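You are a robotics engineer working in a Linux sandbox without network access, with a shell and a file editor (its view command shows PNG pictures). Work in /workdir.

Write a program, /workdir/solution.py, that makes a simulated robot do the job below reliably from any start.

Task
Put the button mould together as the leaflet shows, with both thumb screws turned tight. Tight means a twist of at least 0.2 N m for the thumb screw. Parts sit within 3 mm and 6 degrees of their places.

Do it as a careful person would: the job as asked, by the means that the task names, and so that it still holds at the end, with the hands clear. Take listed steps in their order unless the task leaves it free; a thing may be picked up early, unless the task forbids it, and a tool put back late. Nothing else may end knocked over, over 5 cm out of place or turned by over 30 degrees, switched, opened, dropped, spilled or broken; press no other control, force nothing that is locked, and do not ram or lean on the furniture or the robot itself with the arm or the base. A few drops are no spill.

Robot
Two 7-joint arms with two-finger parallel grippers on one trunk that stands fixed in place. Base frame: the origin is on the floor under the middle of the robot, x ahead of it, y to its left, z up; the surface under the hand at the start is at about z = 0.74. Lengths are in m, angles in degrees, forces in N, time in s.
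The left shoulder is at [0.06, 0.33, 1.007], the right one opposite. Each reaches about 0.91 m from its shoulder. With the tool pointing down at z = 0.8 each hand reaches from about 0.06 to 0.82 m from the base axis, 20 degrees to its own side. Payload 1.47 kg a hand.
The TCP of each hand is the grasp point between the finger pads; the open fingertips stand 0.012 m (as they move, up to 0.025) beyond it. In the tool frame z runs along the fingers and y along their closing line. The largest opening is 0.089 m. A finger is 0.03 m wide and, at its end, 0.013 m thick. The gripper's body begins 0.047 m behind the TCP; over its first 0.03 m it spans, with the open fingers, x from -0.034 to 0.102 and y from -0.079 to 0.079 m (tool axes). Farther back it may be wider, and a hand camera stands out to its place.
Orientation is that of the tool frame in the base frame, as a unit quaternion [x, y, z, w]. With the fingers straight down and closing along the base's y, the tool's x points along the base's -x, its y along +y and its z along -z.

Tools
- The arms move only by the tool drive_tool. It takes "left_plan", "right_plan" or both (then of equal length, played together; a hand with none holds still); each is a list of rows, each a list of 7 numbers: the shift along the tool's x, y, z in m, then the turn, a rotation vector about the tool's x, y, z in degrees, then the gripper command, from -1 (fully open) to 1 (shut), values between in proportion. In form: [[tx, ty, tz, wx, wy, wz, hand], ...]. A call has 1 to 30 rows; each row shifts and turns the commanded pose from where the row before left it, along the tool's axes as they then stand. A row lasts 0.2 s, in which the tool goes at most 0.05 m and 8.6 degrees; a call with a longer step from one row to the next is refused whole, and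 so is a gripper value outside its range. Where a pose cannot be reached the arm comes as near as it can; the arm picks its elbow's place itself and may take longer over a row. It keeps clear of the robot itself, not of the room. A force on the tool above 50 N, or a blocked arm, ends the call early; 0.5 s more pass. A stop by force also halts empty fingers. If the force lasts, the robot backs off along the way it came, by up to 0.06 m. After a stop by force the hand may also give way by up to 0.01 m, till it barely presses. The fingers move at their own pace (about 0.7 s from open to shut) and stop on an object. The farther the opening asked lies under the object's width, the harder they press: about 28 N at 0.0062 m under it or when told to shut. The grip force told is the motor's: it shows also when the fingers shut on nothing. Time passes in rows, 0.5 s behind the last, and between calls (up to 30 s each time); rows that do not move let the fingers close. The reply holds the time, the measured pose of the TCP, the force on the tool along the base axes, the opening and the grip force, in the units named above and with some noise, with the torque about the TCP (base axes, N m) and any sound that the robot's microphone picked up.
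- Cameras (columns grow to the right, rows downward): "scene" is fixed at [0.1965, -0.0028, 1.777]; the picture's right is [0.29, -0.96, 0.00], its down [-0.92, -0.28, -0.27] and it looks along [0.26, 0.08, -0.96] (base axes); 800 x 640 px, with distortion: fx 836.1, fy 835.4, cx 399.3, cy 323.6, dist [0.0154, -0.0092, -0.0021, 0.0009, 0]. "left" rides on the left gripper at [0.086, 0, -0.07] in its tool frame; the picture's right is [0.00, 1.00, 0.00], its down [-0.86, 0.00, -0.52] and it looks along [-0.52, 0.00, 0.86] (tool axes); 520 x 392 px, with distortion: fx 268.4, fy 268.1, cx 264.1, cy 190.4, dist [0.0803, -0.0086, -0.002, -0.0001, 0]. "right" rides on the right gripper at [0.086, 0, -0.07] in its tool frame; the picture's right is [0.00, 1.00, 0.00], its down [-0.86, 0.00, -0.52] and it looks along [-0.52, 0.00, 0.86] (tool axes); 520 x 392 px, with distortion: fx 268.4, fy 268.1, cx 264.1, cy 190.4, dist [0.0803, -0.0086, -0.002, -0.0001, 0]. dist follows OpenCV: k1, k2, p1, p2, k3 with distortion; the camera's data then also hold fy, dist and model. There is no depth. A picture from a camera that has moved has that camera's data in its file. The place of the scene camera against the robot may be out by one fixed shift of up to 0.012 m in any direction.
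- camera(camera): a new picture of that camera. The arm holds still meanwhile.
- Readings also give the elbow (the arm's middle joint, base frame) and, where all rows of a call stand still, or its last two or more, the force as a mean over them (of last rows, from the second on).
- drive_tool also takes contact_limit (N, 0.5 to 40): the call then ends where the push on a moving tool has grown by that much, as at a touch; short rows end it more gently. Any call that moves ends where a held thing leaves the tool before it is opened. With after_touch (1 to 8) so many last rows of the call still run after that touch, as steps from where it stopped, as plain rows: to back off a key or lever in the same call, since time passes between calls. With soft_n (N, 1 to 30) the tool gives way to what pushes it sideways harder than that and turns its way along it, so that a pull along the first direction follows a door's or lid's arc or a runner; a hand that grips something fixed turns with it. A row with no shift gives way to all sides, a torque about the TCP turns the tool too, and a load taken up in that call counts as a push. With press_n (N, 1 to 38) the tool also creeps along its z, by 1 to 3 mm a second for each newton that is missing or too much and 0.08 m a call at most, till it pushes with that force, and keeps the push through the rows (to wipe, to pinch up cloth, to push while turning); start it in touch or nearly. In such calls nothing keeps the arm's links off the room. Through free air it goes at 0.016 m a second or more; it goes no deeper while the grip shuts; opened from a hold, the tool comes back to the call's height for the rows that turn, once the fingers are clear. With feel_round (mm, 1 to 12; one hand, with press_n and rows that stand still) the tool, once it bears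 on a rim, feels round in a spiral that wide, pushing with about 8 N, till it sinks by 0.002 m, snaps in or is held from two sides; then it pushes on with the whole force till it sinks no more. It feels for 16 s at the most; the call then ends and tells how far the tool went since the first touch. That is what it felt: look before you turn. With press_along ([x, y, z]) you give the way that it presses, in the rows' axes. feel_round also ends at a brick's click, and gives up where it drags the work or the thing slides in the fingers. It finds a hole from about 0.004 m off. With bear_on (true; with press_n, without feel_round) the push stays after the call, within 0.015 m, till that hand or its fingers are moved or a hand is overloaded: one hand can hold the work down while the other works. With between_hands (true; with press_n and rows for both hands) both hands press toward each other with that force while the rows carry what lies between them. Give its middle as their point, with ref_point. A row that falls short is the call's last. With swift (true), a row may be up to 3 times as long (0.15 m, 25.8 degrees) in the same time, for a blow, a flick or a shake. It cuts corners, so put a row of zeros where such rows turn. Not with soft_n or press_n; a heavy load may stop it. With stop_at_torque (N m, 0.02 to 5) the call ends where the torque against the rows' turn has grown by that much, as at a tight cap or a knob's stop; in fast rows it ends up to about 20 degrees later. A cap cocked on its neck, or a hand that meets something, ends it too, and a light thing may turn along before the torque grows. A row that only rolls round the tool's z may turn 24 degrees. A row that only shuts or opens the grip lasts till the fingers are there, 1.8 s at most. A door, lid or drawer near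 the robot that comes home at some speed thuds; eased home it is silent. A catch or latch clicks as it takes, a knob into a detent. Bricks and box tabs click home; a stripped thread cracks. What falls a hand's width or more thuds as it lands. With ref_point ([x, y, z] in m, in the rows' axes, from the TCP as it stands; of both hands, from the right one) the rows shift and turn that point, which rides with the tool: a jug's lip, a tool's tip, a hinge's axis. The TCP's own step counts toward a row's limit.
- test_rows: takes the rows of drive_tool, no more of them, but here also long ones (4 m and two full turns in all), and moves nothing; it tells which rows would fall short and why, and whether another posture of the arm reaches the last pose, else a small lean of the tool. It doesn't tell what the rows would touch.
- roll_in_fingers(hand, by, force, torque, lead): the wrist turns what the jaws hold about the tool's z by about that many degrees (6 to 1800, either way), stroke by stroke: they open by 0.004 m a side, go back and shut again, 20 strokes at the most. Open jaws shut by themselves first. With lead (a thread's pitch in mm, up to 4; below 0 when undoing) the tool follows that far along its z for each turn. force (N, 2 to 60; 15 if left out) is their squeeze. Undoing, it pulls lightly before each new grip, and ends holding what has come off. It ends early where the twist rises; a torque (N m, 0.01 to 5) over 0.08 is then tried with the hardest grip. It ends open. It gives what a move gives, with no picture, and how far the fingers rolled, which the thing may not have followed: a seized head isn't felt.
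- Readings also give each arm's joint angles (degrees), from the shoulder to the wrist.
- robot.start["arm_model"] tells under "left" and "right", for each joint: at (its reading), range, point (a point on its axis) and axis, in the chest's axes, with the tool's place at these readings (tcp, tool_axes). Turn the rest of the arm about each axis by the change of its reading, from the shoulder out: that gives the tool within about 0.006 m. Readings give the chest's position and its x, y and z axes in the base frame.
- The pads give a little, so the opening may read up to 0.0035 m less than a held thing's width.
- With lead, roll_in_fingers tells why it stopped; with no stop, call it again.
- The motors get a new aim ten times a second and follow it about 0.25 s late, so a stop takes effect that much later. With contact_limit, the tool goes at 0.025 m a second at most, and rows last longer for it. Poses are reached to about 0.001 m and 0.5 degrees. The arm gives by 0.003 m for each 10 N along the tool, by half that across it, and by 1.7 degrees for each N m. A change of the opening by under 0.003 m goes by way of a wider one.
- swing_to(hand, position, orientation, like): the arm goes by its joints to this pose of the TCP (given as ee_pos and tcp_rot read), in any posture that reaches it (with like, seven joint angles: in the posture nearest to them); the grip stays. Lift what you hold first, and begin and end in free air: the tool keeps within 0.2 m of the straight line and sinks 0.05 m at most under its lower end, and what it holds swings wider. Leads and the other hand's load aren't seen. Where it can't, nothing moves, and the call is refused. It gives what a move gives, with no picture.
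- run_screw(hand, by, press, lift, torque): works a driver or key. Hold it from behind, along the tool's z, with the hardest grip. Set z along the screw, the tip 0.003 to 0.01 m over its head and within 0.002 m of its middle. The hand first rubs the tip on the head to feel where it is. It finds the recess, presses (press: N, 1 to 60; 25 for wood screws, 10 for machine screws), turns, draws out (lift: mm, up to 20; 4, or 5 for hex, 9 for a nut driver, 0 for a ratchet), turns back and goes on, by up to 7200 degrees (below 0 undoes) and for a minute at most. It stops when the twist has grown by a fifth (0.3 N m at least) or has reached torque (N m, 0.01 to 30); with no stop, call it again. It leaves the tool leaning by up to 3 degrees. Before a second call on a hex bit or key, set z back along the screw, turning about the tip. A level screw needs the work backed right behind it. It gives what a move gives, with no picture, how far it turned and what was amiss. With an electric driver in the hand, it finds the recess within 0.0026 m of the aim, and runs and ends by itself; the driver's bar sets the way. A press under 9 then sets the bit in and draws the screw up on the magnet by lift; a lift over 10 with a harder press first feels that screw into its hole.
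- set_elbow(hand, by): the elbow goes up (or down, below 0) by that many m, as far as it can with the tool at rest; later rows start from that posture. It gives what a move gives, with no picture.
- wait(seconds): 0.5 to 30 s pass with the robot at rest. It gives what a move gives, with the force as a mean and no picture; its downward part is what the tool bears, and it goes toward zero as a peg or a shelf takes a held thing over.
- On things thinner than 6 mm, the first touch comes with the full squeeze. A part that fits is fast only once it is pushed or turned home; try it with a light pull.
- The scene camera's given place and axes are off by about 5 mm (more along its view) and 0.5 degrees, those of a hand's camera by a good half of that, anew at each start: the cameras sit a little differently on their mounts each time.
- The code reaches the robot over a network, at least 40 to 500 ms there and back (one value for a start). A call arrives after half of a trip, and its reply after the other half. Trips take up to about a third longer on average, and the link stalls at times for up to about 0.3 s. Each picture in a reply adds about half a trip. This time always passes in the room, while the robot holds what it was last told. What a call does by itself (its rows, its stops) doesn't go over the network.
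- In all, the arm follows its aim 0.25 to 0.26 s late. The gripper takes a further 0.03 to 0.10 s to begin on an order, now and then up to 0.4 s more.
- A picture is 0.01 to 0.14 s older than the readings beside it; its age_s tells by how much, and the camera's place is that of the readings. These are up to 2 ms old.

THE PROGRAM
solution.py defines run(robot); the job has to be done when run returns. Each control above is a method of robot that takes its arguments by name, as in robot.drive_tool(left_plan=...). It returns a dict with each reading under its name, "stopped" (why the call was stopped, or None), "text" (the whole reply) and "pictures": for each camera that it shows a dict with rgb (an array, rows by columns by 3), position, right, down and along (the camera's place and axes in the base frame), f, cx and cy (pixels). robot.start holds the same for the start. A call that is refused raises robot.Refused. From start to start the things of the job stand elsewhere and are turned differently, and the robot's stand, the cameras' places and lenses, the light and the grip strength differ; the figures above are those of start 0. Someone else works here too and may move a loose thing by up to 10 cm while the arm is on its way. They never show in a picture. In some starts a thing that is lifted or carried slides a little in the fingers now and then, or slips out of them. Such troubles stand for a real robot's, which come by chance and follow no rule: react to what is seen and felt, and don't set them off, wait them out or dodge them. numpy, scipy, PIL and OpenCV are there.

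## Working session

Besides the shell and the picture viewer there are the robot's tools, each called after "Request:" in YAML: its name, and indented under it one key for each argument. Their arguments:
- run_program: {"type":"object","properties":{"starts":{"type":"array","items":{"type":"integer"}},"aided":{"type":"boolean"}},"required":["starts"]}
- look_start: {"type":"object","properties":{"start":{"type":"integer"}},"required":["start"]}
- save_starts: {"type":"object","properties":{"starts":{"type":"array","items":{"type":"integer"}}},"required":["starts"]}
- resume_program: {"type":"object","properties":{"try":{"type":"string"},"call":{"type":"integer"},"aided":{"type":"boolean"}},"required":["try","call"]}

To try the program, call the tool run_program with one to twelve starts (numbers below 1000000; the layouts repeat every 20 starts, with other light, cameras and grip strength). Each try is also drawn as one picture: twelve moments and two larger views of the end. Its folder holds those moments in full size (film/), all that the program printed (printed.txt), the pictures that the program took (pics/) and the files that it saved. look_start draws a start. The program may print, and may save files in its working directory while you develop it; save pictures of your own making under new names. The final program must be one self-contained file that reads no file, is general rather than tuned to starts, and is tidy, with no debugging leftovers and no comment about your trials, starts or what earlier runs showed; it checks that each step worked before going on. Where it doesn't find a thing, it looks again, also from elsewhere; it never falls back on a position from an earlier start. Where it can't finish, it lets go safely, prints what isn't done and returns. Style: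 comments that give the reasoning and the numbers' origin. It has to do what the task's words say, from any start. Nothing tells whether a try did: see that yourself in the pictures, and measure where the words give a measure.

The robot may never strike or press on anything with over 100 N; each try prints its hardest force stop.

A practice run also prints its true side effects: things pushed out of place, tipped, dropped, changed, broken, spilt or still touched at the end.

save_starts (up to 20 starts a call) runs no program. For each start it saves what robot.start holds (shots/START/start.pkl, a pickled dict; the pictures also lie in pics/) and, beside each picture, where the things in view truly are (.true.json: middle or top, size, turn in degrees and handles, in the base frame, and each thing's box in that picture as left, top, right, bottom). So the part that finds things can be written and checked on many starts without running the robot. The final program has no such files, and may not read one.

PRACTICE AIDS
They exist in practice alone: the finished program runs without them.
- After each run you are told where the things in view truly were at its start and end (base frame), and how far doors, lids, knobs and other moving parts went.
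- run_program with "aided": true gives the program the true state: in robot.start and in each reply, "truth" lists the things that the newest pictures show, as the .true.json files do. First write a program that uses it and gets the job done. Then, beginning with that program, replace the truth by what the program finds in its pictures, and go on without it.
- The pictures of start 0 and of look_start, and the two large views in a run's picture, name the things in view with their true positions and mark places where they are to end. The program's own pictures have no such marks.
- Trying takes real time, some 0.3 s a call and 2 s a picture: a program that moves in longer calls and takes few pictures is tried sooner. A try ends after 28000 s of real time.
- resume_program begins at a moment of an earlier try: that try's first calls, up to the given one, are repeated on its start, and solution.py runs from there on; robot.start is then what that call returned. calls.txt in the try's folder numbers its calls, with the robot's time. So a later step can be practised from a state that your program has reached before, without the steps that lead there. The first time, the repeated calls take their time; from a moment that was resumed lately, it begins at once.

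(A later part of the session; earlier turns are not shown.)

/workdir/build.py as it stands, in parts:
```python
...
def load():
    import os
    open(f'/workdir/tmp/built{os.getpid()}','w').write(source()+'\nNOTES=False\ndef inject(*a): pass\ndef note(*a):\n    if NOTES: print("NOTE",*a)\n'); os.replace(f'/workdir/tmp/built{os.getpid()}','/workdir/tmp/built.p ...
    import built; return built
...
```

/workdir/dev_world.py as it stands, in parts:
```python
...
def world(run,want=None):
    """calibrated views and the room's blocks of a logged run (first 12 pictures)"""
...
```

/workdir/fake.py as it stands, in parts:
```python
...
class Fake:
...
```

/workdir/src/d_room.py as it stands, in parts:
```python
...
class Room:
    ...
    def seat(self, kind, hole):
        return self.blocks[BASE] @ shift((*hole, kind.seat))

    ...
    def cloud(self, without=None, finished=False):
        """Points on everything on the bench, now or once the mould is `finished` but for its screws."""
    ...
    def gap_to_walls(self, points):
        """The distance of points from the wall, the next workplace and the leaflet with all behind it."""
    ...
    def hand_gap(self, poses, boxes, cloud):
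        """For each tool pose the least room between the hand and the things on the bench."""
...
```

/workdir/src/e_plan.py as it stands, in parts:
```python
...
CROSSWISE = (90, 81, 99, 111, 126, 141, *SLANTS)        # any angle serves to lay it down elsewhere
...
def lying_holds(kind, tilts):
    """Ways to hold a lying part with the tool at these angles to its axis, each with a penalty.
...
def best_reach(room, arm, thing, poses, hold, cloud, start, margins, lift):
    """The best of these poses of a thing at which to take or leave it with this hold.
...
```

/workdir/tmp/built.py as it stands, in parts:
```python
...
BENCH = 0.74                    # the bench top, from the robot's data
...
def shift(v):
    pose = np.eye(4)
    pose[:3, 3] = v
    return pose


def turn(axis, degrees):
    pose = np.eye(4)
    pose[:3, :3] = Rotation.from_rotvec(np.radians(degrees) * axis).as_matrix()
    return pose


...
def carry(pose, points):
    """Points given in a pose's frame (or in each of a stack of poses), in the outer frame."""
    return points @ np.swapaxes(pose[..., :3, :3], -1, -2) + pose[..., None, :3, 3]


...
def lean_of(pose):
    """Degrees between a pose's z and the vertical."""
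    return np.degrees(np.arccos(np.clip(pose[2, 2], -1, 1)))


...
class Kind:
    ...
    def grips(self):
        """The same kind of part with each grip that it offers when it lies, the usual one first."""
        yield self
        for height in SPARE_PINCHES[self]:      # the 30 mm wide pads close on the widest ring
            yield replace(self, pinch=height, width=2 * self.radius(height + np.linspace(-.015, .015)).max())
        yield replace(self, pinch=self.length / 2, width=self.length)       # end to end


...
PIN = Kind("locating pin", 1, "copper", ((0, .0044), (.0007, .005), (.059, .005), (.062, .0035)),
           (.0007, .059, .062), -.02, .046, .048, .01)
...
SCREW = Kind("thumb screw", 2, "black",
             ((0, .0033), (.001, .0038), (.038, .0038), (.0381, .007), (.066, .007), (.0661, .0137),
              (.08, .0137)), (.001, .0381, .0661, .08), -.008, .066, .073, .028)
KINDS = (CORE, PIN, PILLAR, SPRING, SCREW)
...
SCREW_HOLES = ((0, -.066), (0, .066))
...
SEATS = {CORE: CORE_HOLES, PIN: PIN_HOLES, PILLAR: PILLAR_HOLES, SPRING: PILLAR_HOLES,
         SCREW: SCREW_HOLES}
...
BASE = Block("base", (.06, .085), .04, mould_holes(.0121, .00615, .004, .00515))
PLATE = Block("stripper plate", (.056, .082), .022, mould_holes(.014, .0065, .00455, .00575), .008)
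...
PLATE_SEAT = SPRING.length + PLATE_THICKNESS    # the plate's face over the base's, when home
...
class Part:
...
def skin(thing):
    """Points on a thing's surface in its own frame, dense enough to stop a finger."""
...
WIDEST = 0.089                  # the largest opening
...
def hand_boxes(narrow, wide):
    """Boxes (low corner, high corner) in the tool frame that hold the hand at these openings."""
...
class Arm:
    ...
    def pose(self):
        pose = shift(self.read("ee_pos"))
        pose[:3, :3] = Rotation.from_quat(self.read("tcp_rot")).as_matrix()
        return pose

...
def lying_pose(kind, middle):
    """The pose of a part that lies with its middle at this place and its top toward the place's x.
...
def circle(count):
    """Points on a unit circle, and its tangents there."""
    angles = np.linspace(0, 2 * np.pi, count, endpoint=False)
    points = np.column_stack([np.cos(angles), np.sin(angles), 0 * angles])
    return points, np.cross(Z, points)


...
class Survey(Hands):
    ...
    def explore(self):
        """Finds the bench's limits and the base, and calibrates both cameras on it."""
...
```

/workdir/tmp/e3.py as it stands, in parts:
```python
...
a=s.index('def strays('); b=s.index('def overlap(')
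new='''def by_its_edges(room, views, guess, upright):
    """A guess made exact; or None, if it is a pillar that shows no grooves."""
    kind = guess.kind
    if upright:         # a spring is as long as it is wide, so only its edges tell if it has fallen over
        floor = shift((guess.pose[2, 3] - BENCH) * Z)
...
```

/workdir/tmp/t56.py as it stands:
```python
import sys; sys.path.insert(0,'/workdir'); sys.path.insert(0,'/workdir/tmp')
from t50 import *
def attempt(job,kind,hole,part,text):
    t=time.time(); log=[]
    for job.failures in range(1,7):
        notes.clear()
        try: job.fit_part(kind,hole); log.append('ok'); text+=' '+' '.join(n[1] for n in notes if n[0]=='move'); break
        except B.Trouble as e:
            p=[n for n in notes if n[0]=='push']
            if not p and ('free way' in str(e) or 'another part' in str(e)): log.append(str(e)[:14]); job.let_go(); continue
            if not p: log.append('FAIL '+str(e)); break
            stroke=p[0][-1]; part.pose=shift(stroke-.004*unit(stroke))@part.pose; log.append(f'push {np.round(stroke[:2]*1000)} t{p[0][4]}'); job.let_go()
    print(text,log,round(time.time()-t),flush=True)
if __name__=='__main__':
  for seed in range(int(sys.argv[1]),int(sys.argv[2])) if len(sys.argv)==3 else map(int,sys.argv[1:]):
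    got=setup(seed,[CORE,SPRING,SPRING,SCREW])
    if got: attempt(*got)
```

Request:
run_program:
  starts: [201,210,211,212,213,214,215,217]
  aided: true

```text
start 201: the program ran to its end; ended at 2001 s after 870 calls; force stops 0; side effects: none; picture: runs/024_start201/film.png
truly, at the start (base frame, m): guide pillar middle [0.541, 0.341, 0.778], turned 87.0 degrees; copper core middle [0.464, 0.185, 0.773], turned 124.0 degrees; die spring middle [0.466, 0.357, 0.751], turned 153.0 degrees; guide pillar middle [0.538, 0.294, 0.778], turned 87.0 degrees; copper core middle [0.446, 0.087, 0.773], turned 91.0 degrees; die spring middle [0.656, 0.204, 0.751], turned 144.0 degrees; guide pillar middle [0.535, 0.248, 0.778], turned 87.0 degrees; copper core middle [0.664, 0.123, 0.773], turned -140.0 degrees; die spring middle [0.445, 0.252, 0.751], turned -113.0 degrees; guide pillar middle [0.533, 0.201, 0.778], turned 87.0 degrees; copper core middle [0.6, -0.154, 0.773], turned 32.0 degrees; die spring middle [0.807, 0.398, 0.751], turned 117.0 degrees; brass locating pin middle [0.679, -0.076, 0.771], turned 92.0 degrees; stripper plate middle [0.515, -0.295, 0.777], turned -62.0 degrees; thumb screw middle [0.674, -0.22, 0.75], turned 4.0 degrees; thumb screw middle [0.428, 0.008, 0.75], turned -26.0 degrees
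truly, at the end (base frame, m): guide pillar middle [0.5, -0.076, 0.798], turned 45.0 degrees; copper core middle [0.516, 0.021, 0.793], turned 108.0 degrees; guide pillar middle [0.5, 0.056, 0.798], turned 60.0 degrees; copper core middle [0.564, 0.021, 0.793], turned 91.0 degrees; guide pillar middle [0.58, -0.076, 0.798], turned 60.0 degrees; copper core middle [0.516, -0.041, 0.793], turned -155.0 degrees; guide pillar middle [0.58, 0.056, 0.798], turned 15.0 degrees; copper core middle [0.564, -0.041, 0.793], turned -72.0 degrees; brass locating pin middle [0.496, -0.01, 0.791], turned -11.0 degrees; stripper plate middle [0.541, -0.01, 0.824], turned -90.0 degrees; thumb screw middle [0.54, -0.076, 0.812], turned 127.0 degrees; thumb screw middle [0.54, 0.056, 0.812], turned 149.0 degrees; plate rest middle [0.515, -0.295, 0.747], turned -62.0 degrees; tip cushion middle [0.5, -0.585, 0.747], turned 90.0 degrees; parts block middle [0.565, 0.27, 0.749], turned -94.0 degrees
drops {('pin', 1): -0.11, ('core', 2): 0.62, ('screw', 1): 0.62}
While fitting core 2: test drop of the core.
While fitting locating pin 1: test drop of the pin.
no leaning grip on locating pin 20
While fitting locating pin 1: a swing of the right arm was stopped: stopped (right hand): the held thing left the tool; the commanded pose is now the measured one.
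While fitting locating pin 1: no locating pin is within reach.
While fitting locating pin 1: the locating pin is not seen where it was.
While fitting spring 2: the spring is not seen where it was.
While fitting thumb screw 1: test drop of the screw.
The mould is assembled and both screws are tight.
calls 870 sim 2000.6 real 2438 cpu 480

start 210: the program ran to its end; ended at 1554 s after 711 calls; force stops 0; side effects: none; picture: runs/024_start210/film.png
truly, at the start (base frame, m): guide pillar middle [0.552, 0.314, 0.778], turned 112.0 degrees; copper core middle [0.799, 0.271, 0.773], turned 43.0 degrees; die spring middle [0.742, 0.419, 0.751], turned 18.0 degrees; guide pillar middle [0.569, 0.27, 0.778], turned 112.0 degrees; copper core middle [0.443, 0.392, 0.773], turned 62.0 degrees; die spring middle [0.774, 0.219, 0.751], turned 37.0 degrees; guide pillar middle [0.586, 0.226, 0.778], turned 112.0 degrees; copper core middle [0.626, 0.423, 0.773], turned 115.0 degrees; die spring middle [0.682, 0.413, 0.751], turned -6.0 degrees; guide pillar middle [0.604, 0.183, 0.778], turned 112.0 degrees; copper core middle [0.487, 0.207, 0.773], turned 152.0 degrees; die spring middle [0.445, 0.286, 0.751], turned -138.0 degrees; brass locating pin middle [0.667, 0.04, 0.771], turned 91.0 degrees; stripper plate middle [0.662, -0.292, 0.777], turned -60.0 degrees; thumb screw middle [0.737, 0.112, 0.75], turned -167.0 degrees; thumb screw middle [0.433, 0.101, 0.75], turned -16.0 degrees
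truly, at the end (base frame, m): guide pillar middle [0.5, -0.076, 0.798], turned 76.0 degrees; copper core middle [0.564, -0.041, 0.793], turned -2.0 degrees; guide pillar middle [0.5, 0.056, 0.798], turned 75.0 degrees; copper core middle [0.516, 0.021, 0.793], turned -13.0 degrees; guide pillar middle [0.58, -0.076, 0.798], turned 95.0 degrees; copper core middle [0.516, -0.041, 0.793], turned -125.0 degrees; guide pillar middle [0.58, 0.056, 0.798], turned 91.0 degrees; copper core middle [0.564, 0.021, 0.793], turned 138.0 degrees; brass locating pin middle [0.496, -0.01, 0.791], turned 107.0 degrees; stripper plate middle [0.54, -0.009, 0.824], turned -90.0 degrees; thumb screw middle [0.54, -0.076, 0.812], turned -133.0 degrees; thumb screw middle [0.54, 0.056, 0.812], turned 114.0 degrees; parts block middle [0.603, 0.259, 0.749], turned -68.0 degrees
drops {('core', 4): 0.49, ('pin', 1): 0.24, ('plate', 1): 0.45}
While fitting core 4: test drop of the core.
While fitting core 4: a swing of the left arm was stopped: stopped (left hand): the held thing left the tool; the commanded pose is now the measured one.
no leaning grip on core 35
While fitting core 4: a swing of the right arm was stopped: stopped (right hand): the held thing left the tool; the commanded pose is now the measured one.
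While fitting locating pin 1: test drop of the pin.
While fitting the stripper plate: test drop of the plate.
While fitting the stripper plate: the stripper plate is not seen where it was.
The mould is assembled and both screws are tight.
calls 711 sim 1553.9 real 2011 cpu 324

start 211: the program ran to its end; ended at 1749 s after 767 calls; force stops 0; side effects: none; picture: runs/024_start211/film.png
truly, at the start (base frame, m): guide pillar middle [0.322, 0.33, 0.778], turned 90.0 degrees; copper core middle [0.326, 0.131, 0.773], turned 179.0 degrees; die spring middle [0.392, 0.393, 0.751], turned -7.0 degrees; guide pillar middle [0.322, 0.283, 0.778], turned 90.0 degrees; copper core middle [0.413, 0.131, 0.773], turned 119.0 degrees; die spring middle [0.272, 0.166, 0.751], turned -178.0 degrees; guide pillar middle [0.322, 0.236, 0.778], turned 90.0 degrees; copper core middle [0.328, 0.395, 0.773], turned -129.0 degrees; die spring middle [0.479, 0.253, 0.751], turned -70.0 degrees; guide pillar middle [0.322, 0.189, 0.778], turned 90.0 degrees; copper core middle [0.254, 0.307, 0.773], turned -118.0 degrees; die spring middle [0.395, -0.153, 0.751], turned 44.0 degrees; brass locating pin middle [0.51, -0.036, 0.771], turned 112.0 degrees; stripper plate middle [0.318, -0.286, 0.777], turned -66.0 degrees; thumb screw middle [0.557, 0.295, 0.75], turned -151.0 degrees; thumb screw middle [0.51, -0.28, 0.75], turned -64.0 degrees
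truly, at the end (base frame, m): guide pillar middle [0.3, -0.075, 0.798], turned 28.0 degrees; copper core middle [0.364, 0.021, 0.793], turned -175.0 degrees; die spring middle [0.3, -0.076, 0.791], turned -65.0 degrees; guide pillar middle [0.38, -0.076, 0.798], turned 58.0 degrees; copper core middle [0.364, -0.041, 0.793], turned 102.0 degrees; die spring middle [0.38, -0.076, 0.791], turned 137.0 degrees; guide pillar middle [0.38, 0.056, 0.798], turned 56.0 degrees; copper core middle [0.316, -0.04, 0.793], turned 121.0 degrees; die spring middle [0.3, 0.056, 0.791], turned -112.0 degrees; guide pillar middle [0.3, 0.056, 0.798], turned -56.0 degrees; copper core middle [0.316, 0.021, 0.793], turned -150.0 degrees; die spring middle [0.38, 0.056, 0.791], turned 75.0 degrees; brass locating pin middle [0.296, -0.01, 0.791], turned 150.0 degrees; stripper plate middle [0.341, -0.009, 0.824], turned -90.0 degrees; thumb screw middle [0.34, 0.056, 0.812], turned 50.0 degrees; thumb screw middle [0.34, -0.076, 0.812], turned 28.0 degrees
drops {('core', 1): 0.78, ('spring', 3): 0.44, ('pillar', 1): -0.15}
While fitting core 1: test drop of the core.
While fitting core 4: a swing of the left arm was stopped: stopped (left hand): the held thing left the tool; the commanded pose is now the measured one.
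While fitting pillar 1: test drop of the pillar.
While fitting pillar 3: the pillar is not seen in its seat.
While fitting spring 1: the spring is not seen where it was.
While fitting spring 3: test drop of the spring.
The mould is assembled and both screws are tight.
calls 767 sim 1749.1 real 2336 cpu 385

start 212: the program ran to its end; ended at 1282 s after 609 calls; force stops 0; side effects: none; picture: runs/024_start212/film.png
truly, at the start (base frame, m): guide pillar middle [0.422, 0.38, 0.778], turned 90.0 degrees; copper core middle [0.49, 0.178, 0.773], turned 5.0 degrees; die spring middle [0.531, 0.228, 0.751], turned 83.0 degrees; guide pillar middle [0.422, 0.333, 0.778], turned 90.0 degrees; copper core middle [0.571, 0.374, 0.773], turned -68.0 degrees; die spring middle [0.329, 0.092, 0.751], turned 32.0 degrees; guide pillar middle [0.422, 0.286, 0.778], turned 90.0 degrees; copper core middle [0.568, 0.46, 0.773], turned -72.0 degrees; die spring middle [0.388, 0.172, 0.751], turned -72.0 degrees; guide pillar middle [0.422, 0.239, 0.778], turned 90.0 degrees; copper core middle [0.338, -0.072, 0.773], turned 111.0 degrees; die spring middle [0.358, 0.237, 0.751], turned -151.0 degrees; brass locating pin middle [0.596, 0.018, 0.771], turned 83.0 degrees; stripper plate middle [0.507, -0.202, 0.777], turned -124.0 degrees; thumb screw middle [0.586, 0.102, 0.75], turned -49.0 degrees; thumb screw middle [0.581, 0.171, 0.75], turned 88.0 degrees
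truly, at the end (base frame, m): guide pillar middle [0.4, 0.106, 0.798], turned 91.0 degrees; copper core middle [0.464, 0.071, 0.793], turned -10.0 degrees; die spring middle [0.4, -0.027, 0.791], turned 8.0 degrees; guide pillar middle [0.4, -0.026, 0.798], turned 43.0 degrees; copper core middle [0.416, 0.071, 0.793], turned -113.0 degrees; die spring middle [0.481, -0.026, 0.791], turned 48.0 degrees; guide pillar middle [0.48, -0.026, 0.798], turned 75.0 degrees; copper core middle [0.416, 0.009, 0.793], turned -132.0 degrees; guide pillar middle [0.48, 0.106, 0.798], turned 70.0 degrees; copper core middle [0.464, 0.009, 0.793], turned 111.0 degrees; die spring middle [0.401, 0.106, 0.791], turned 133.0 degrees; brass locating pin middle [0.396, 0.04, 0.791], turned 105.0 degrees; stripper plate middle [0.44, 0.039, 0.824], turned -90.0 degrees; thumb screw middle [0.44, -0.026, 0.812], turned 25.0 degrees; thumb screw middle [0.44, 0.106, 0.812], turned 59.0 degrees; tip cushion middle [0.4, -0.535, 0.747], turned 90.0 degrees
drops {('core', 3): 0.58, ('pillar', 3): -0.04, ('pillar', 4): 0.74}
While fitting core 3: test drop of the core.
no leaning grip on core 20
While fitting pillar 3: test drop of the pillar.
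While fitting pillar 3: test drop of the pillar.
While fitting pillar 4: stopped in row 3 (left hand): the held thing left the tool; the commanded pose is now the measured one.
The mould is assembled and both screws are tight.
calls 609 sim 1282.2 real 1745 cpu 259

start 213: the program ran to its end; ended at 1846 s after 996 calls; force stops 0; side effects: none; picture: runs/024_start213/film.png
truly, at the start (base frame, m): guide pillar middle [0.402, 0.274, 0.778], turned 92.0 degrees; copper core middle [0.557, 0.261, 0.773], turned -98.0 degrees; die spring middle [0.33, 0.228, 0.751], turned -104.0 degrees; guide pillar middle [0.403, 0.227, 0.778], turned 92.0 degrees; copper core middle [0.637, 0.241, 0.773], turned 168.0 degrees; die spring middle [0.538, 0.167, 0.751], turned -108.0 degrees; guide pillar middle [0.404, 0.18, 0.778], turned 92.0 degrees; copper core middle [0.615, 0.345, 0.773], turned 114.0 degrees; die spring middle [0.682, 0.326, 0.751], turned 56.0 degrees; guide pillar middle [0.405, 0.133, 0.778], turned 92.0 degrees; copper core middle [0.56, 0.374, 0.773], turned -21.0 degrees; die spring middle [0.41, 0.385, 0.751], turned -156.0 degrees; brass locating pin middle [0.578, 0.021, 0.771], turned 100.0 degrees; stripper plate middle [0.544, -0.28, 0.777], turned -100.0 degrees; thumb screw middle [0.32, 0.122, 0.749], turned 156.0 degrees; thumb screw middle [0.335, -0.074, 0.75], turned -2.0 degrees
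truly, at the end (base frame, m): guide pillar middle [0.4, -0.076, 0.798], turned 45.0 degrees; copper core middle [0.464, 0.021, 0.793], turned -127.0 degrees; die spring middle [0.479, -0.076, 0.791], turned -132.0 degrees; guide pillar middle [0.4, 0.056, 0.798], turned 59.0 degrees; copper core middle [0.464, -0.041, 0.793], turned 138.0 degrees; die spring middle [0.48, 0.055, 0.791], turned -124.0 degrees; guide pillar middle [0.48, -0.076, 0.798], turned 76.0 degrees; copper core middle [0.416, 0.021, 0.793], turned 69.0 degrees; guide pillar middle [0.48, 0.056, 0.798], turned 30.0 degrees; copper core middle [0.416, -0.041, 0.793], turned -81.0 degrees; brass locating pin middle [0.396, -0.01, 0.791], turned 89.0 degrees; stripper plate middle [0.44, -0.01, 0.825], turned -90.0 degrees; thumb screw middle [0.44, 0.056, 0.819], turned -60.0 degrees; thumb screw middle [0.44, -0.126, 0.75], turned 76.0 degrees; parts block middle [0.432, 0.205, 0.749], turned -88.0 degrees; tip cushion middle [0.4, -0.585, 0.747], turned 90.0 degrees
drops {('pin', 1): 0.52, ('spring', 3): 0.74, ('screw', 2): 0.95}
While fitting locating pin 1: test drop of the pin.
While fitting spring 3: test drop of the spring.
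While fitting thumb screw 2: test drop of the screw.
While fitting thumb screw 2: no thumb screw is within reach.
While fitting thumb screw 2: no thumb screw was found.
While fitting thumb screw 2: no thumb screw was found.
While fitting thumb screw 2: no thumb screw was found.
While fitting thumb screw 2: no thumb screw was found.
While fitting thumb screw 2: no thumb screw was found.
Not done: fitting thumb screw 2, tightening screw 1, tightening screw 2, trying screw 1 again, the final check.
calls 996 sim 1845.6 real 2262 cpu 558

start 214: the program ran to its end; ended at 1452 s after 687 calls; force stops 0; side effects: none; picture: runs/024_start214/film.png
truly, at the start (base frame, m): guide pillar middle [0.372, 0.33, 0.778], turned 90.0 degrees; copper core middle [0.494, 0.335, 0.773], turned 27.0 degrees; die spring middle [0.483, 0.211, 0.751], turned -94.0 degrees; guide pillar middle [0.372, 0.283, 0.778], turned 90.0 degrees; copper core middle [0.509, 0.155, 0.773], turned 93.0 degrees; die spring middle [0.667, 0.382, 0.751], turned 112.0 degrees; guide pillar middle [0.372, 0.236, 0.778], turned 90.0 degrees; copper core middle [0.413, 0.428, 0.773], turned 110.0 degrees; die spring middle [0.547, 0.255, 0.751], turned 143.0 degrees; guide pillar middle [0.372, 0.189, 0.778], turned 90.0 degrees; copper core middle [0.514, 0.42, 0.773], turned -34.0 degrees; die spring middle [0.309, 0.231, 0.751], turned -84.0 degrees; brass locating pin middle [0.522, -0.034, 0.771], turned 85.0 degrees; stripper plate middle [0.459, -0.29, 0.777], turned -55.0 degrees; thumb screw middle [0.387, -0.145, 0.75], turned 91.0 degrees; thumb screw middle [0.378, 0.123, 0.75], turned -93.0 degrees
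truly, at the end (base frame, m): guide pillar middle [0.35, -0.076, 0.798], turned 30.0 degrees; copper core middle [0.366, -0.041, 0.793], turned -161.0 degrees; die spring middle [0.43, 0.056, 0.791], turned -168.0 degrees; guide pillar middle [0.35, 0.056, 0.798], turned 45.0 degrees; copper core middle [0.414, 0.021, 0.793], turned -168.0 degrees; die spring middle [0.35, -0.076, 0.791], turned 37.0 degrees; guide pillar middle [0.43, -0.076, 0.798], turned 58.0 degrees; copper core middle [0.414, -0.041, 0.793], turned 50.0 degrees; die spring middle [0.35, 0.056, 0.791], turned 98.0 degrees; guide pillar middle [0.43, 0.056, 0.798], turned 14.0 degrees; copper core middle [0.366, 0.021, 0.793], turned -94.0 degrees; brass locating pin middle [0.346, -0.01, 0.791], turned 135.0 degrees; stripper plate middle [0.39, -0.01, 0.824], turned -90.0 degrees; thumb screw middle [0.39, 0.056, 0.812], turned 19.0 degrees; thumb screw middle [0.39, -0.076, 0.812], turned -9.0 degrees; parts block middle [0.4, 0.26, 0.749], turned -90.0 degrees
drops {('core', 2): -0.2, ('core', 4): 0.9, ('core', 1): 0.95}
While fitting core 1: test drop of the core.
While fitting core 1: test drop of the core.
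While fitting core 2: test drop of the core.
The mould is assembled and both screws are tight.
calls 685 sim 1451.6 real 2014 cpu 350

start 215: the program ran to its end; ended at 1189 s after 640 calls; force stops 0; side effects: none; picture: runs/024_start215/film.png
truly, at the start (base frame, m): guide pillar middle [0.508, 0.359, 0.778], turned 104.0 degrees; copper core middle [0.648, 0.131, 0.773], turned -1.0 degrees; die spring middle [0.803, 0.341, 0.751], turned 45.0 degrees; guide pillar middle [0.519, 0.313, 0.778], turned 104.0 degrees; copper core middle [0.676, 0.379, 0.773], turned -42.0 degrees; die spring middle [0.441, 0.276, 0.751], turned -141.0 degrees; guide pillar middle [0.53, 0.268, 0.778], turned 104.0 degrees; copper core middle [0.734, 0.144, 0.773], turned -59.0 degrees; die spring middle [0.498, 0.145, 0.751], turned -111.0 degrees; guide pillar middle [0.541, 0.222, 0.778], turned 104.0 degrees; copper core middle [0.751, 0.074, 0.773], turned 125.0 degrees; die spring middle [0.707, -0.104, 0.751], turned 40.0 degrees; brass locating pin middle [0.678, 0.005, 0.771], turned 96.0 degrees; stripper plate middle [0.528, -0.285, 0.777], turned -109.0 degrees; thumb screw middle [0.681, -0.218, 0.75], turned -175.0 degrees; thumb screw middle [0.556, -0.15, 0.75], turned -105.0 degrees
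truly, at the end (base frame, m): copper core middle [0.564, 0.021, 0.793], turned -15.0 degrees; die spring middle [0.58, 0.056, 0.791], turned -127.0 degrees; guide pillar middle [0.58, 0.056, 0.798], turned 79.0 degrees; brass locating pin middle [0.496, -0.01, 0.791], turned 103.0 degrees; stripper plate middle [0.539, -0.01, 0.825], turned -90.0 degrees; thumb screw middle [0.631, -0.083, 0.75], turned -112.0 degrees; thumb screw middle [0.54, 0.056, 0.819], turned -175.0 degrees; plate rest middle [0.528, -0.285, 0.747], turned -109.0 degrees; parts block middle [0.551, 0.298, 0.749], turned -76.0 degrees
drops {('pillar', 3): -0.11, ('screw', 2): 0.49, ('pin', 1): 0.28}
While fitting locating pin 1: test drop of the pin.
While fitting pillar 3: test drop of the pillar.
While fitting thumb screw 1: test drop of the screw.
While fitting thumb screw 2: no thumb screw is within reach.
While fitting thumb screw 2: no thumb screw is within reach.
While fitting thumb screw 2: no thumb screw is within reach.
While fitting thumb screw 2: no thumb screw is within reach.
While fitting thumb screw 2: no thumb screw is within reach.
While fitting thumb screw 2: no thumb screw is within reach.
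While fitting thumb screw 2: no thumb screw is within reach.
Not done: fitting thumb screw 2, tightening screw 1, tightening screw 2, trying screw 1 again, the final check.
calls 640 sim 1188.7 real 1527 cpu 305

start 217: the program ran to its end; ended at 847 s after 385 calls; force stops 0; side effects: none; picture: runs/024_start217/film.png
truly, at the start (base frame, m): guide pillar middle [0.368, 0.364, 0.778], turned 77.0 degrees; copper core middle [0.645, 0.393, 0.773], turned -98.0 degrees; die spring middle [0.255, 0.408, 0.751], turned -107.0 degrees; guide pillar middle [0.357, 0.318, 0.778], turned 77.0 degrees; copper core middle [0.567, 0.308, 0.773], turned 171.0 degrees; die spring middle [0.412, 0.424, 0.751], turned -94.0 degrees; guide pillar middle [0.346, 0.272, 0.778], turned 77.0 degrees; copper core middle [0.461, 0.147, 0.773], turned -163.0 degrees; die spring middle [0.489, 0.309, 0.751], turned 15.0 degrees; guide pillar middle [0.336, 0.227, 0.778], turned 77.0 degrees; copper core middle [0.484, 0.223, 0.773], turned 91.0 degrees; die spring middle [0.245, 0.081, 0.751], turned 161.0 degrees; brass locating pin middle [0.487, -0.045, 0.771], turned 85.0 degrees; stripper plate middle [0.427, -0.277, 0.777], turned -56.0 degrees; thumb screw middle [0.26, 0.247, 0.75], turned -9.0 degrees; thumb screw middle [0.259, 0.144, 0.75], turned -88.0 degrees
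truly, at the end (base frame, m): guide pillar middle [0.368, 0.364, 0.778], turned 77.0 degrees; copper core middle [0.316, 0.021, 0.793], turned 157.0 degrees; die spring middle [0.255, 0.408, 0.751], turned -107.0 degrees; guide pillar middle [0.357, 0.318, 0.778], turned 77.0 degrees; copper core middle [0.316, -0.041, 0.793], turned 154.0 degrees; guide pillar middle [0.346, 0.272, 0.778], turned 77.0 degrees; copper core middle [0.364, 0.021, 0.793], turned -178.0 degrees; die spring middle [0.489, 0.309, 0.751], turned 15.0 degrees; guide pillar middle [0.336, 0.227, 0.778], turned 77.0 degrees; copper core middle [0.364, -0.041, 0.793], turned 60.0 degrees; die spring middle [0.245, 0.081, 0.751], turned 161.0 degrees; brass locating pin middle [0.457, 0.012, 0.745], turned -166.0 degrees; stripper plate middle [0.427, -0.277, 0.777], turned -56.0 degrees; thumb screw middle [0.26, 0.247, 0.75], turned -9.0 degrees; thumb screw middle [0.259, 0.144, 0.75], turned -88.0 degrees; empty jug shell middle [0.473, -0.602, 0.84], turned -70.0 degrees
drops {('core', 3): 0.8, ('pin', 1): 0.3, ('screw', 1): 0.24}
While fitting core 3: test drop of the core.
no leaning grip on core 20
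no leaning grip on core 20
While fitting locating pin 1: test drop of the pin.
no leaning grip on locating pin 20
While fitting locating pin 1: no locating pin is within reach.
While fitting locating pin 1: no locating pin is within reach.
While fitting locating pin 1: no locating pin is within reach.
While fitting locating pin 1: no locating pin is within reach.
While fitting locating pin 1: no locating pin is within reach.
While fitting locating pin 1: no locating pin is within reach.
Not done: fitting locating pin 1, fitting pillar 1, fitting pillar 2, fitting pillar 3, fitting pillar 4, fitting spring 1, fitting spring 2, fitting spring 3, fitting spring 4, fitting the stripper plate, fitting thumb screw 1, fitting thumb screw 2, tightening screw 1, tightening screw 2, trying screw 1 again, the final check.
calls 385 sim 846.6 real 1417 cpu 380
```

```bash
cd /workdir; cp tmp/solution_v1.py solution.py; for r in 201 210 211 212; do echo "== $r"; grep -n "NOTE plan\|NOTE hold\|TROUBLE\|INJECTED" runs/024_start$r/trace.txt | awk '/left the tool/{print p2; print p1; print $0} {p2=p1; p1=$0}' | cut -c1-260; done
```

```text
== 201
393:NOTE plan locating pin right [(36, 2.3, 32), (54, 2.6, 18)]
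404:NOTE hold locating pin [[-0.58779, 0.0, 0.80901, -0.0286], [0.0, 1.0, 0.0, 0.0], [-0.80901, 0.0, -0.58779, 0.0513], [0.0, 0.0, 0.0, 1.0]]
411:NOTE TROUBLE a swing of the right arm was stopped: stopped (right hand): the held thing left the tool; the commanded pose is now the measured one
== 210
301:NOTE plan core left [(36, 2.1, 49), (54, 2.0, 35)]
311:NOTE hold core [[-0.5899, 0.0, 0.80748, -0.0171], [0.0, 1.0, 0.0, 0.0], [-0.80748, 0.0, -0.5899, 0.04431], [0.0, 0.0, 0.0, 1.0]]
317:NOTE TROUBLE a swing of the left arm was stopped: stopped (left hand): the held thing left the tool; the commanded pose is now the measured one
350:NOTE plan core right [(36, 2.0, 49), (54, 2.3, 35)]
361:NOTE hold core [[-0.58804, 0.0, 0.80883, -0.0173], [0.0, 1.0, 0.0, 0.0], [-0.80883, 0.0, -0.58804, 0.04344], [0.0, 0.0, 0.0, 1.0]]
367:NOTE TROUBLE a swing of the right arm was stopped: stopped (right hand): the held thing left the tool; the commanded pose is now the measured one
== 211
307:NOTE plan core left [(0, 1.1, 49), (0, 0.5, 35)]
318:NOTE hold core [[-1.0, 0.0, -0.00251, -0.00173], [0.0, 1.0, 0.0, 0.0], [0.00251, 0.0, -1.0, 0.0551], [0.0, 0.0, 0.0, 1.0]]
324:NOTE TROUBLE a swing of the left arm was stopped: stopped (left hand): the held thing left the tool; the commanded pose is now the measured one
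== 212
546:NOTE plan pillar right [(36, 2.8, 34), (54, 1.6, 20)]
557:NOTE hold pillar [[0.3558, 0.0, 0.93456, -0.02474], [0.0, 1.0, 0.0, 0.0], [-0.93456, 0.0, 0.3558, 0.05325], [0.0, 0.0, 0.0, 1.0]]
561:NOTE TROUBLE stopped in row 3 (left hand): the held thing left the tool; the commanded pose is now the measured one
```

```bash
cd /workdir; for r in 213 215 217; do echo "== $r"; awk '/INJECTED/{n=NR} {l[NR]=$0} END{for(i=n;i<=NR;i++) print l[i]}' runs/024_start$r/trace.txt | grep NOTE | head -24 | cut -c1-220; done
```

```text
== 213
NOTE INJECTED screw 0.95
NOTE TROUBLE test drop of the screw
NOTE thumb screw (False,) [([439.0, -125.0], 0.75), ([443.0, -126.0], 0.39), ([449.0, 101.0], 0.45), ([452.0, 97.0], 0.41), ([420.0, 97.0], 0.34), ([419.0, 97.0], 0.55), ([472.0, -119.0], 0.26), ([468.0, -123.0], 0.32), 
NOTE stock {'base': [440.0, -10.0], 'stripper plate': [440.0, -10.0], 'pillar rack': [432.0, 205.0], 'pin block': [578.0, 21.0]} [0, 0, 0, 0, 0]
NOTE TROUBLE no thumb screw is within reach
NOTE thumb screw (False,) [([439.0, -126.0], 0.81), ([442.0, -126.0], 0.35), ([450.0, 96.0], 0.37), ([451.0, 98.0], 0.37), ([418.0, 96.0], 0.37), ([418.0, 97.0], 0.49), ([477.0, 100.0], 0.27), ([477.0, 98.0], 0.32), ([46
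NOTE thumb screw (False,) [([420.0, -118.0], 0.37), ([418.0, -120.0], 0.25), ([473.0, -119.0], 0.25), ([474.0, -119.0], 0.27), ([440.0, -121.0], 0.47), ([443.0, -122.0], 0.32), ([469.0, -151.0], 0.2), ([467.0, -150.0], 0
NOTE stock {'base': [440.0, -10.0], 'stripper plate': [440.0, -10.0], 'pillar rack': [432.0, 205.0], 'pin block': [578.0, 21.0]} [0, 0, 0, 0, 1]
NOTE thumb screw (False,) [([440.0, -121.0], 0.52), ([443.0, -120.0], 0.35), ([415.0, -118.0], 0.42), ([418.0, -121.0], 0.34), ([456.0, 97.0], 0.38), ([454.0, 100.0], 0.35), ([417.0, 97.0], 0.33), ([420.0, 99.0], 0.44), 
NOTE thumb screw (False,) [([416.0, -118.0], 0.31), ([417.0, -119.0], 0.25), ([471.0, -118.0], 0.22), ([470.0, -120.0], 0.26), ([440.0, -121.0], 0.45), ([443.0, -121.0], 0.3), ([466.0, -151.0], 0.18), ([468.0, -150.0], 0
NOTE stock {'base': [440.0, -10.0], 'stripper plate': [440.0, -10.0], 'pillar rack': [432.0, 205.0], 'pin block': [578.0, 21.0]} [0, 0, 0, 0, 1]
NOTE seat thumb screw 3 [ 0.98  1.71 10.72] 0.0 0.16
NOTE thumb screw (False,) []
NOTE thumb screw (False,) []
NOTE thumb screw (False,) []
NOTE thumb screw (False,) [([609.0, -4.0], 0.12), ([610.0, -5.0], 0.16), ([602.0, 39.0], 0.16), ([603.0, 40.0], 0.13), ([613.0, -31.0], 0.09), ([614.0, -27.0], 0.1), ([538.0, 60.0], 0.16), ([541.0, 63.0], 0.11), ([597.0,
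NOTE TROUBLE no thumb screw was found
NOTE thumb screw (False,) [([439.0, -126.0], 0.82), ([442.0, -127.0], 0.37), ([461.0, 101.0], 0.36), ([457.0, 97.0], 0.38), ([425.0, 97.0], 0.32), ([422.0, 97.0], 0.53), ([399.0, 98.0], 0.23), ([401.0, 97.0], 0.35), ([47
NOTE thumb screw (False,) [([420.0, -119.0], 0.34), ([419.0, -120.0], 0.27), ([470.0, -118.0], 0.23), ([470.0, -120.0], 0.26), ([440.0, -121.0], 0.44), ([443.0, -121.0], 0.35), ([469.0, -150.0], 0.21), ([468.0, -150.0], 
NOTE stock {'base': [440.0, -10.0], 'stripper plate': [440.0, -10.0], 'pillar rack': [432.0, 204.0], 'pin block': [579.0, 20.0]} [0, 0, 0, 0, 1]
NOTE thumb screw (False,) [([440.0, -120.0], 0.55), ([443.0, -120.0], 0.34), ([461.0, 98.0], 0.33), ([460.0, 99.0], 0.33), ([415.0, -118.0], 0.43), ([413.0, -120.0], 0.34), ([419.0, 99.0], 0.3), ([420.0, 100.0], 0.38), (
NOTE thumb screw (False,) [([419.0, -119.0], 0.32), ([418.0, -119.0], 0.26), ([472.0, -118.0], 0.27), ([472.0, -120.0], 0.24), ([444.0, -118.0], 0.27), ([444.0, -120.0], 0.29), ([468.0, -150.0], 0.24), ([464.0, -150.0], 
NOTE stock {'base': [440.0, -10.0], 'stripper plate': [440.0, -10.0], 'pillar rack': [432.0, 205.0], 'pin block': [578.0, 21.0]} [0, 0, 0, 0, 1]
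NOTE seat thumb screw 3 [-0.33  1.97  2.18] 0.0 0.15
== 215
NOTE INJECTED screw 0.49
NOTE TROUBLE test drop of the screw
NOTE thumb screw (False,) [([631.0, -83.0], 0.82), ([631.0, -80.0], 0.53), ([660.0, -336.0], 0.92), ([658.0, -335.0], 0.34), ([620.0, -106.0], 0.25), ([619.0, -105.0], 0.28), ([639.0, -44.0], 0.29), ([638.0, -47.0], 0.33
NOTE stock {'base': [540.0, -10.0], 'stripper plate': [540.0, -10.0], 'pillar rack': [551.0, 298.0], 'pin block': [682.0, 6.0]} [0, 0, 0, 0, 0]
NOTE plan thumb screw right [(27, 1.0, 50), (54, 0.7, 36)]
NOTE check thumb screw [ 688.18 -363.57  743.76] [-1.05  0.49  0.  ] 0.79
NOTE check thumb screw [ 687.13 -363.08  743.76] [ 2.33 -1.56  0.  ] 0.77
NOTE hold thumb screw [[0.58719, 0.0, 0.80945, -0.01719], [0.0, -1.0, 0.0, -0.0], [0.80945, 0.0, -0.58719, 0.082], [0.0, 0.0, 0.0, 1.0]]
NOTE left over [ 0.03 -0.06 -2.4 ]
NOTE seat thumb screw 1 [ 0.    0.   -0.98] 0.0 0.73
NOTE TROUBLE no thumb screw is within reach
NOTE thumb screw (False,) [([631.0, -83.0], 0.69), ([628.0, -83.0], 0.47), ([620.0, -106.0], 0.26), ([619.0, -106.0], 0.27), ([632.0, -46.0], 0.22), ([635.0, -49.0], 0.25), ([659.0, -50.0], 0.33), ([658.0, -50.0], 0.31),
NOTE thumb screw (False,) [([631.0, -83.0], 0.9), ([631.0, -88.0], 0.32), ([636.0, -43.0], 0.26), ([639.0, -47.0], 0.22), ([669.0, -64.0], 0.22), ([669.0, -63.0], 0.15), ([622.0, -110.0], 0.16), ([622.0, -109.0], 0.24), 
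NOTE stock {'base': [540.0, -10.0], 'stripper plate': [540.0, -10.0], 'pillar rack': [550.0, 298.0], 'pin block': [682.0, 7.0]} [0, 0, 0, 0, 0]
NOTE TROUBLE no thumb screw is within reach
NOTE thumb screw (False,) [([632.0, -83.0], 0.86), ([628.0, -86.0], 0.42), ([620.0, -105.0], 0.29), ([618.0, -109.0], 0.24), ([639.0, -49.0], 0.24), ([640.0, -47.0], 0.33), ([670.0, -62.0], 0.33), ([672.0, -59.0], 0.28),
NOTE thumb screw (False,) [([631.0, -83.0], 0.9), ([628.0, -88.0], 0.28), ([636.0, -46.0], 0.23), ([637.0, -48.0], 0.22), ([669.0, -65.0], 0.21), ([667.0, -65.0], 0.16), ([621.0, -111.0], 0.14), ([617.0, -112.0], 0.24), 
NOTE stock {'base': [540.0, -10.0], 'stripper plate': [540.0, -10.0], 'pillar rack': [551.0, 298.0], 'pin block': [683.0, 6.0]} [0, 0, 0, 0, 0]
NOTE TROUBLE no thumb screw is within reach
NOTE thumb screw (False,) [([631.0, -83.0], 0.8), ([632.0, -81.0], 0.5), ([621.0, -106.0], 0.25), ([621.0, -108.0], 0.26), ([633.0, -44.0], 0.26), ([635.0, -45.0], 0.24), ([669.0, -59.0], 0.35), ([670.0, -58.0], 0.29), (
NOTE thumb screw (False,) [([631.0, -83.0], 0.91), ([630.0, -88.0], 0.3), ([636.0, -45.0], 0.28), ([636.0, -48.0], 0.21), ([623.0, -109.0], 0.15), ([622.0, -111.0], 0.23), ([669.0, -64.0], 0.22), ([668.0, -65.0], 0.16), 
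NOTE stock {'base': [540.0, -10.0], 'stripper plate': [540.0, -10.0], 'pillar rack': [550.0, 297.0], 'pin block': [682.0, 5.0]} [0, 0, 0, 0, 0]
NOTE TROUBLE no thumb screw is within reach
NOTE thumb screw (False,) [([631.0, -83.0], 0.86), ([628.0, -85.0], 0.49), ([621.0, -106.0], 0.23), ([619.0, -105.0], 0.27), ([639.0, -44.0], 0.26), ([638.0, -47.0], 0.34), ([667.0, -61.0], 0.28), ([667.0, -61.0], 0.22),
== 217
NOTE INJECTED pin 0.3
NOTE TROUBLE test drop of the pin
NOTE locating pin () [([487.0, -46.0], 0.19)]
NOTE locating pin (True,) [([559.0, -485.0], 0.2), ([522.0, -485.0], 0.18), ([546.0, -485.0], 0.22), ([507.0, -485.0], 0.17), ([490.0, -485.0], 0.2), ([428.0, 44.0], 0.22)]
NOTE locating pin (False,) [([457.0, 12.0], 0.67), ([459.0, 11.0], 0.55), ([452.0, 32.0], 0.39), ([451.0, 33.0], 0.42), ([463.0, -10.0], 0.42), ([461.0, -10.0], 0.46), ([444.0, 52.0], 0.25), ([443.0, 54.0], 0.31)]
NOTE pillar () [([336.0, 226.0], 0.93), ([346.0, 272.0], 0.85), ([357.0, 318.0], 0.77), ([368.0, 364.0], 0.8)]
NOTE spring (True, False) [([255.0, 408.0], 0.98), ([412.0, 424.0], 0.97), ([489.0, 309.0], 0.97), ([244.0, 80.0], 0.99), ([412.0, 425.0], 0.71), ([412.0, 426.0], 0.58), ([412.0, 424.0], 0.63), ([412.0, 425.0], 0.74), ([
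NOTE thumb screw (False,) [([261.0, 247.0], 0.95), ([262.0, 244.0], 0.36), ([259.0, 144.0], 0.88), ([261.0, 145.0], 0.42), ([261.0, 214.0], 0.3), ([260.0, 216.0], 0.3), ([369.0, -210.0], 0.25), ([368.0, -210.0], 0.21), (
NOTE locating pin () [([487.0, -46.0], 0.13)]
NOTE stray locating pin tilted_poses 0.68 [457.0, 13.0, 747.0] 88
NOTE   -> (0.58, 90)
NOTE stray locating pin tilted_poses 0.65 [457.0, 14.0, 753.0] 68
NOTE   -> (0.52, 101)
NOTE stray locating pin tilted_poses 0.6 [457.0, 13.0, 750.0] 72
NOTE   -> (0.59, 90)
NOTE stray locating pin tilted_poses 0.56 [453.0, 27.0, 746.0] 86
NOTE   -> (0.4, 90)
NOTE locating pin () [([486.0, -46.0], 0.14)]
NOTE stray locating pin tilted_poses 0.8 [457.0, 12.0, 746.0] 86
NOTE   -> (0.69, 90)
NOTE stray locating pin tilted_poses 0.7 [458.0, 10.0, 750.0] 76
NOTE   -> (0.64, 90)
NOTE stray locating pin tilted_poses 0.69 [456.0, 13.0, 755.0] 68
NOTE   -> (0.55, 113)
```

```bash
cd /workdir; cat > tmp/t60.py <<'EOF'
"""The end scenes of failed drop tests, for the planner."""
import sys; sys.path.insert(0,'/workdir'); sys.path.insert(0,'/workdir/tmp')
from t57 import *
CASES={'024_start213':(SCREW,(.44,-.126),76,1),'024_start215':(SCREW,(.631,-.083),-112,1),'024_start217':(PIN,(.457,.012),-166,0)}
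def scene(run):
    s=int(run[-3:])%20; kind,at,yaw,n=CASES[run]
    job=J(fake.Fake(B,s)); job.s=s; job.explore(); room=job.room
    if not os.path.exists(f'tmp/world_{run}.pkl'): world(run,lambda n,a:False)
    d=pickle.load(open(f'tmp/world_{run}.pkl','rb')); room.front,room.wall,room.neighbour,room.leaflet=d['lim']
    for k in KINDS:
        room.loose=[p for p in room.loose if p.kind is not k]
        if k is kind: break
        room.fitted+=[Part(k,room.seat(k,h)) for h in SEATS[k]]
    if kind is SCREW:
        room.blocks[PLATE]=room.blocks[BASE]@shift(PLATE_SEAT*Z); room.plate_is_on=True; room.fitted.append(Part(SCREW,shift(.007*Z)@room.seat(SCREW,SCREW_HOLES[1])))
    part=Part(kind,lying_pose(kind,shift((*at,0))@turn(Z,yaw-90))); room.loose.append(part); room.missing=lambda k:0
    return job,kind,SEATS[kind][0],part,run
def draw(job,part):
    room=job.room; im=np.full((400,400,3),255,np.uint8); c=part.middle
    g=np.stack(np.meshgrid(np.arange(400),np.arange(400),indexing='ij'),-1); P3=np.dstack([c[0]-(g[...,0]-200)/1500,c[1]-(g[...,1]-200)/1500,np.full((400,400),BENCH)])
    im[room.gap_to_walls(P3)<0]=200
    for pts,col in ((room.cloud(part),(0,0,0)),(carry(part.pose,skin(part.kind)),(0,0,255))):
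        for p in pts: cv2.circle(im,(int(200-(p[1]-c[1])*1500),int(200-(p[0]-c[0])*1500)),1,col,-1)
    return im
if __name__=='__main__':
  ims=[]
  for run in CASES:
    job,kind,hole,part,text=scene(run); room=job.room; cloud=room.cloud(part); print(run)
    for grip in kind.grips():
        rows=[]
        for pen,hold in lying_holds(grip,CROSSWISE):
            low=part.pose@hold; g=room.hand_gap(low[None],hand_boxes(grip.width,min(WIDEST,grip.width+.008)),cloud)[0]
            if g>.0005: rows.append((round(180-lean_of(low)),round(g*1000,1),[int(bool(best_reach(room,a,grip,part.pose[None],hold,cloud,a.joints,(.011,.007,.004),.1))) for a in job.arms]))
        print('  ',grip.pinch,round(grip.width,3),rows)
    ims.append(draw(job,part))
  films=[cv2.imread(sorted(glob.glob(f'runs/{r}/film/*'))[-1]) for r in CASES]
  cv2.imwrite('tmp/m.png',np.hstack(ims))
EOF
export OMP_NUM_THREADS=1; ulimit -v 3000000; timeout 500 python3 tmp/t60.py | cut -c1-400; ls runs/024_start213/film runs/024_start213 | head -40
```

```text
024_start213
   0.073 0.028 []
   0.047 0.014 []
   0.015 0.008 []
   0.04 0.08 []
024_start215
   0.073 0.028 []
   0.047 0.014 []
   0.015 0.008 [(9, np.float64(4.8), [0, 1]), (9, np.float64(4.3), [0, 1]), (0, np.float64(4.8), [0, 1]), (18, np.float64(4.8), [0, 0]), (18, np.float64(4.8), [0, 0]), (30, np.float64(4.8), [0, 0]), (30, np.float64(4.8), [0, 0]), (45, np.float64(2.7), [0, 0]), (60, np.float64(3.1), [0, 0]), (15, np.float64(4.8), [1, 1])]
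   0.04 0.08 []
024_start217
   0.048 0.01 []
   0.022 0.01 []
   0.061 0.01 []
   0.001 0.01 []
   0.031 0.062 []
runs/024_start213:
calls.txt
film
film.png
log.pkl
pics
printed.txt
solution.py
trace.txt

runs/024_start213/film:
00_0s.png
01_40s.png
02_114s.png
03_161s.png
04_278s.png
05_427s.png
06_652s.png
07_902s.png
08_1122s.png
09_1327s.png
10_1645s.png
11_1846s.png
```

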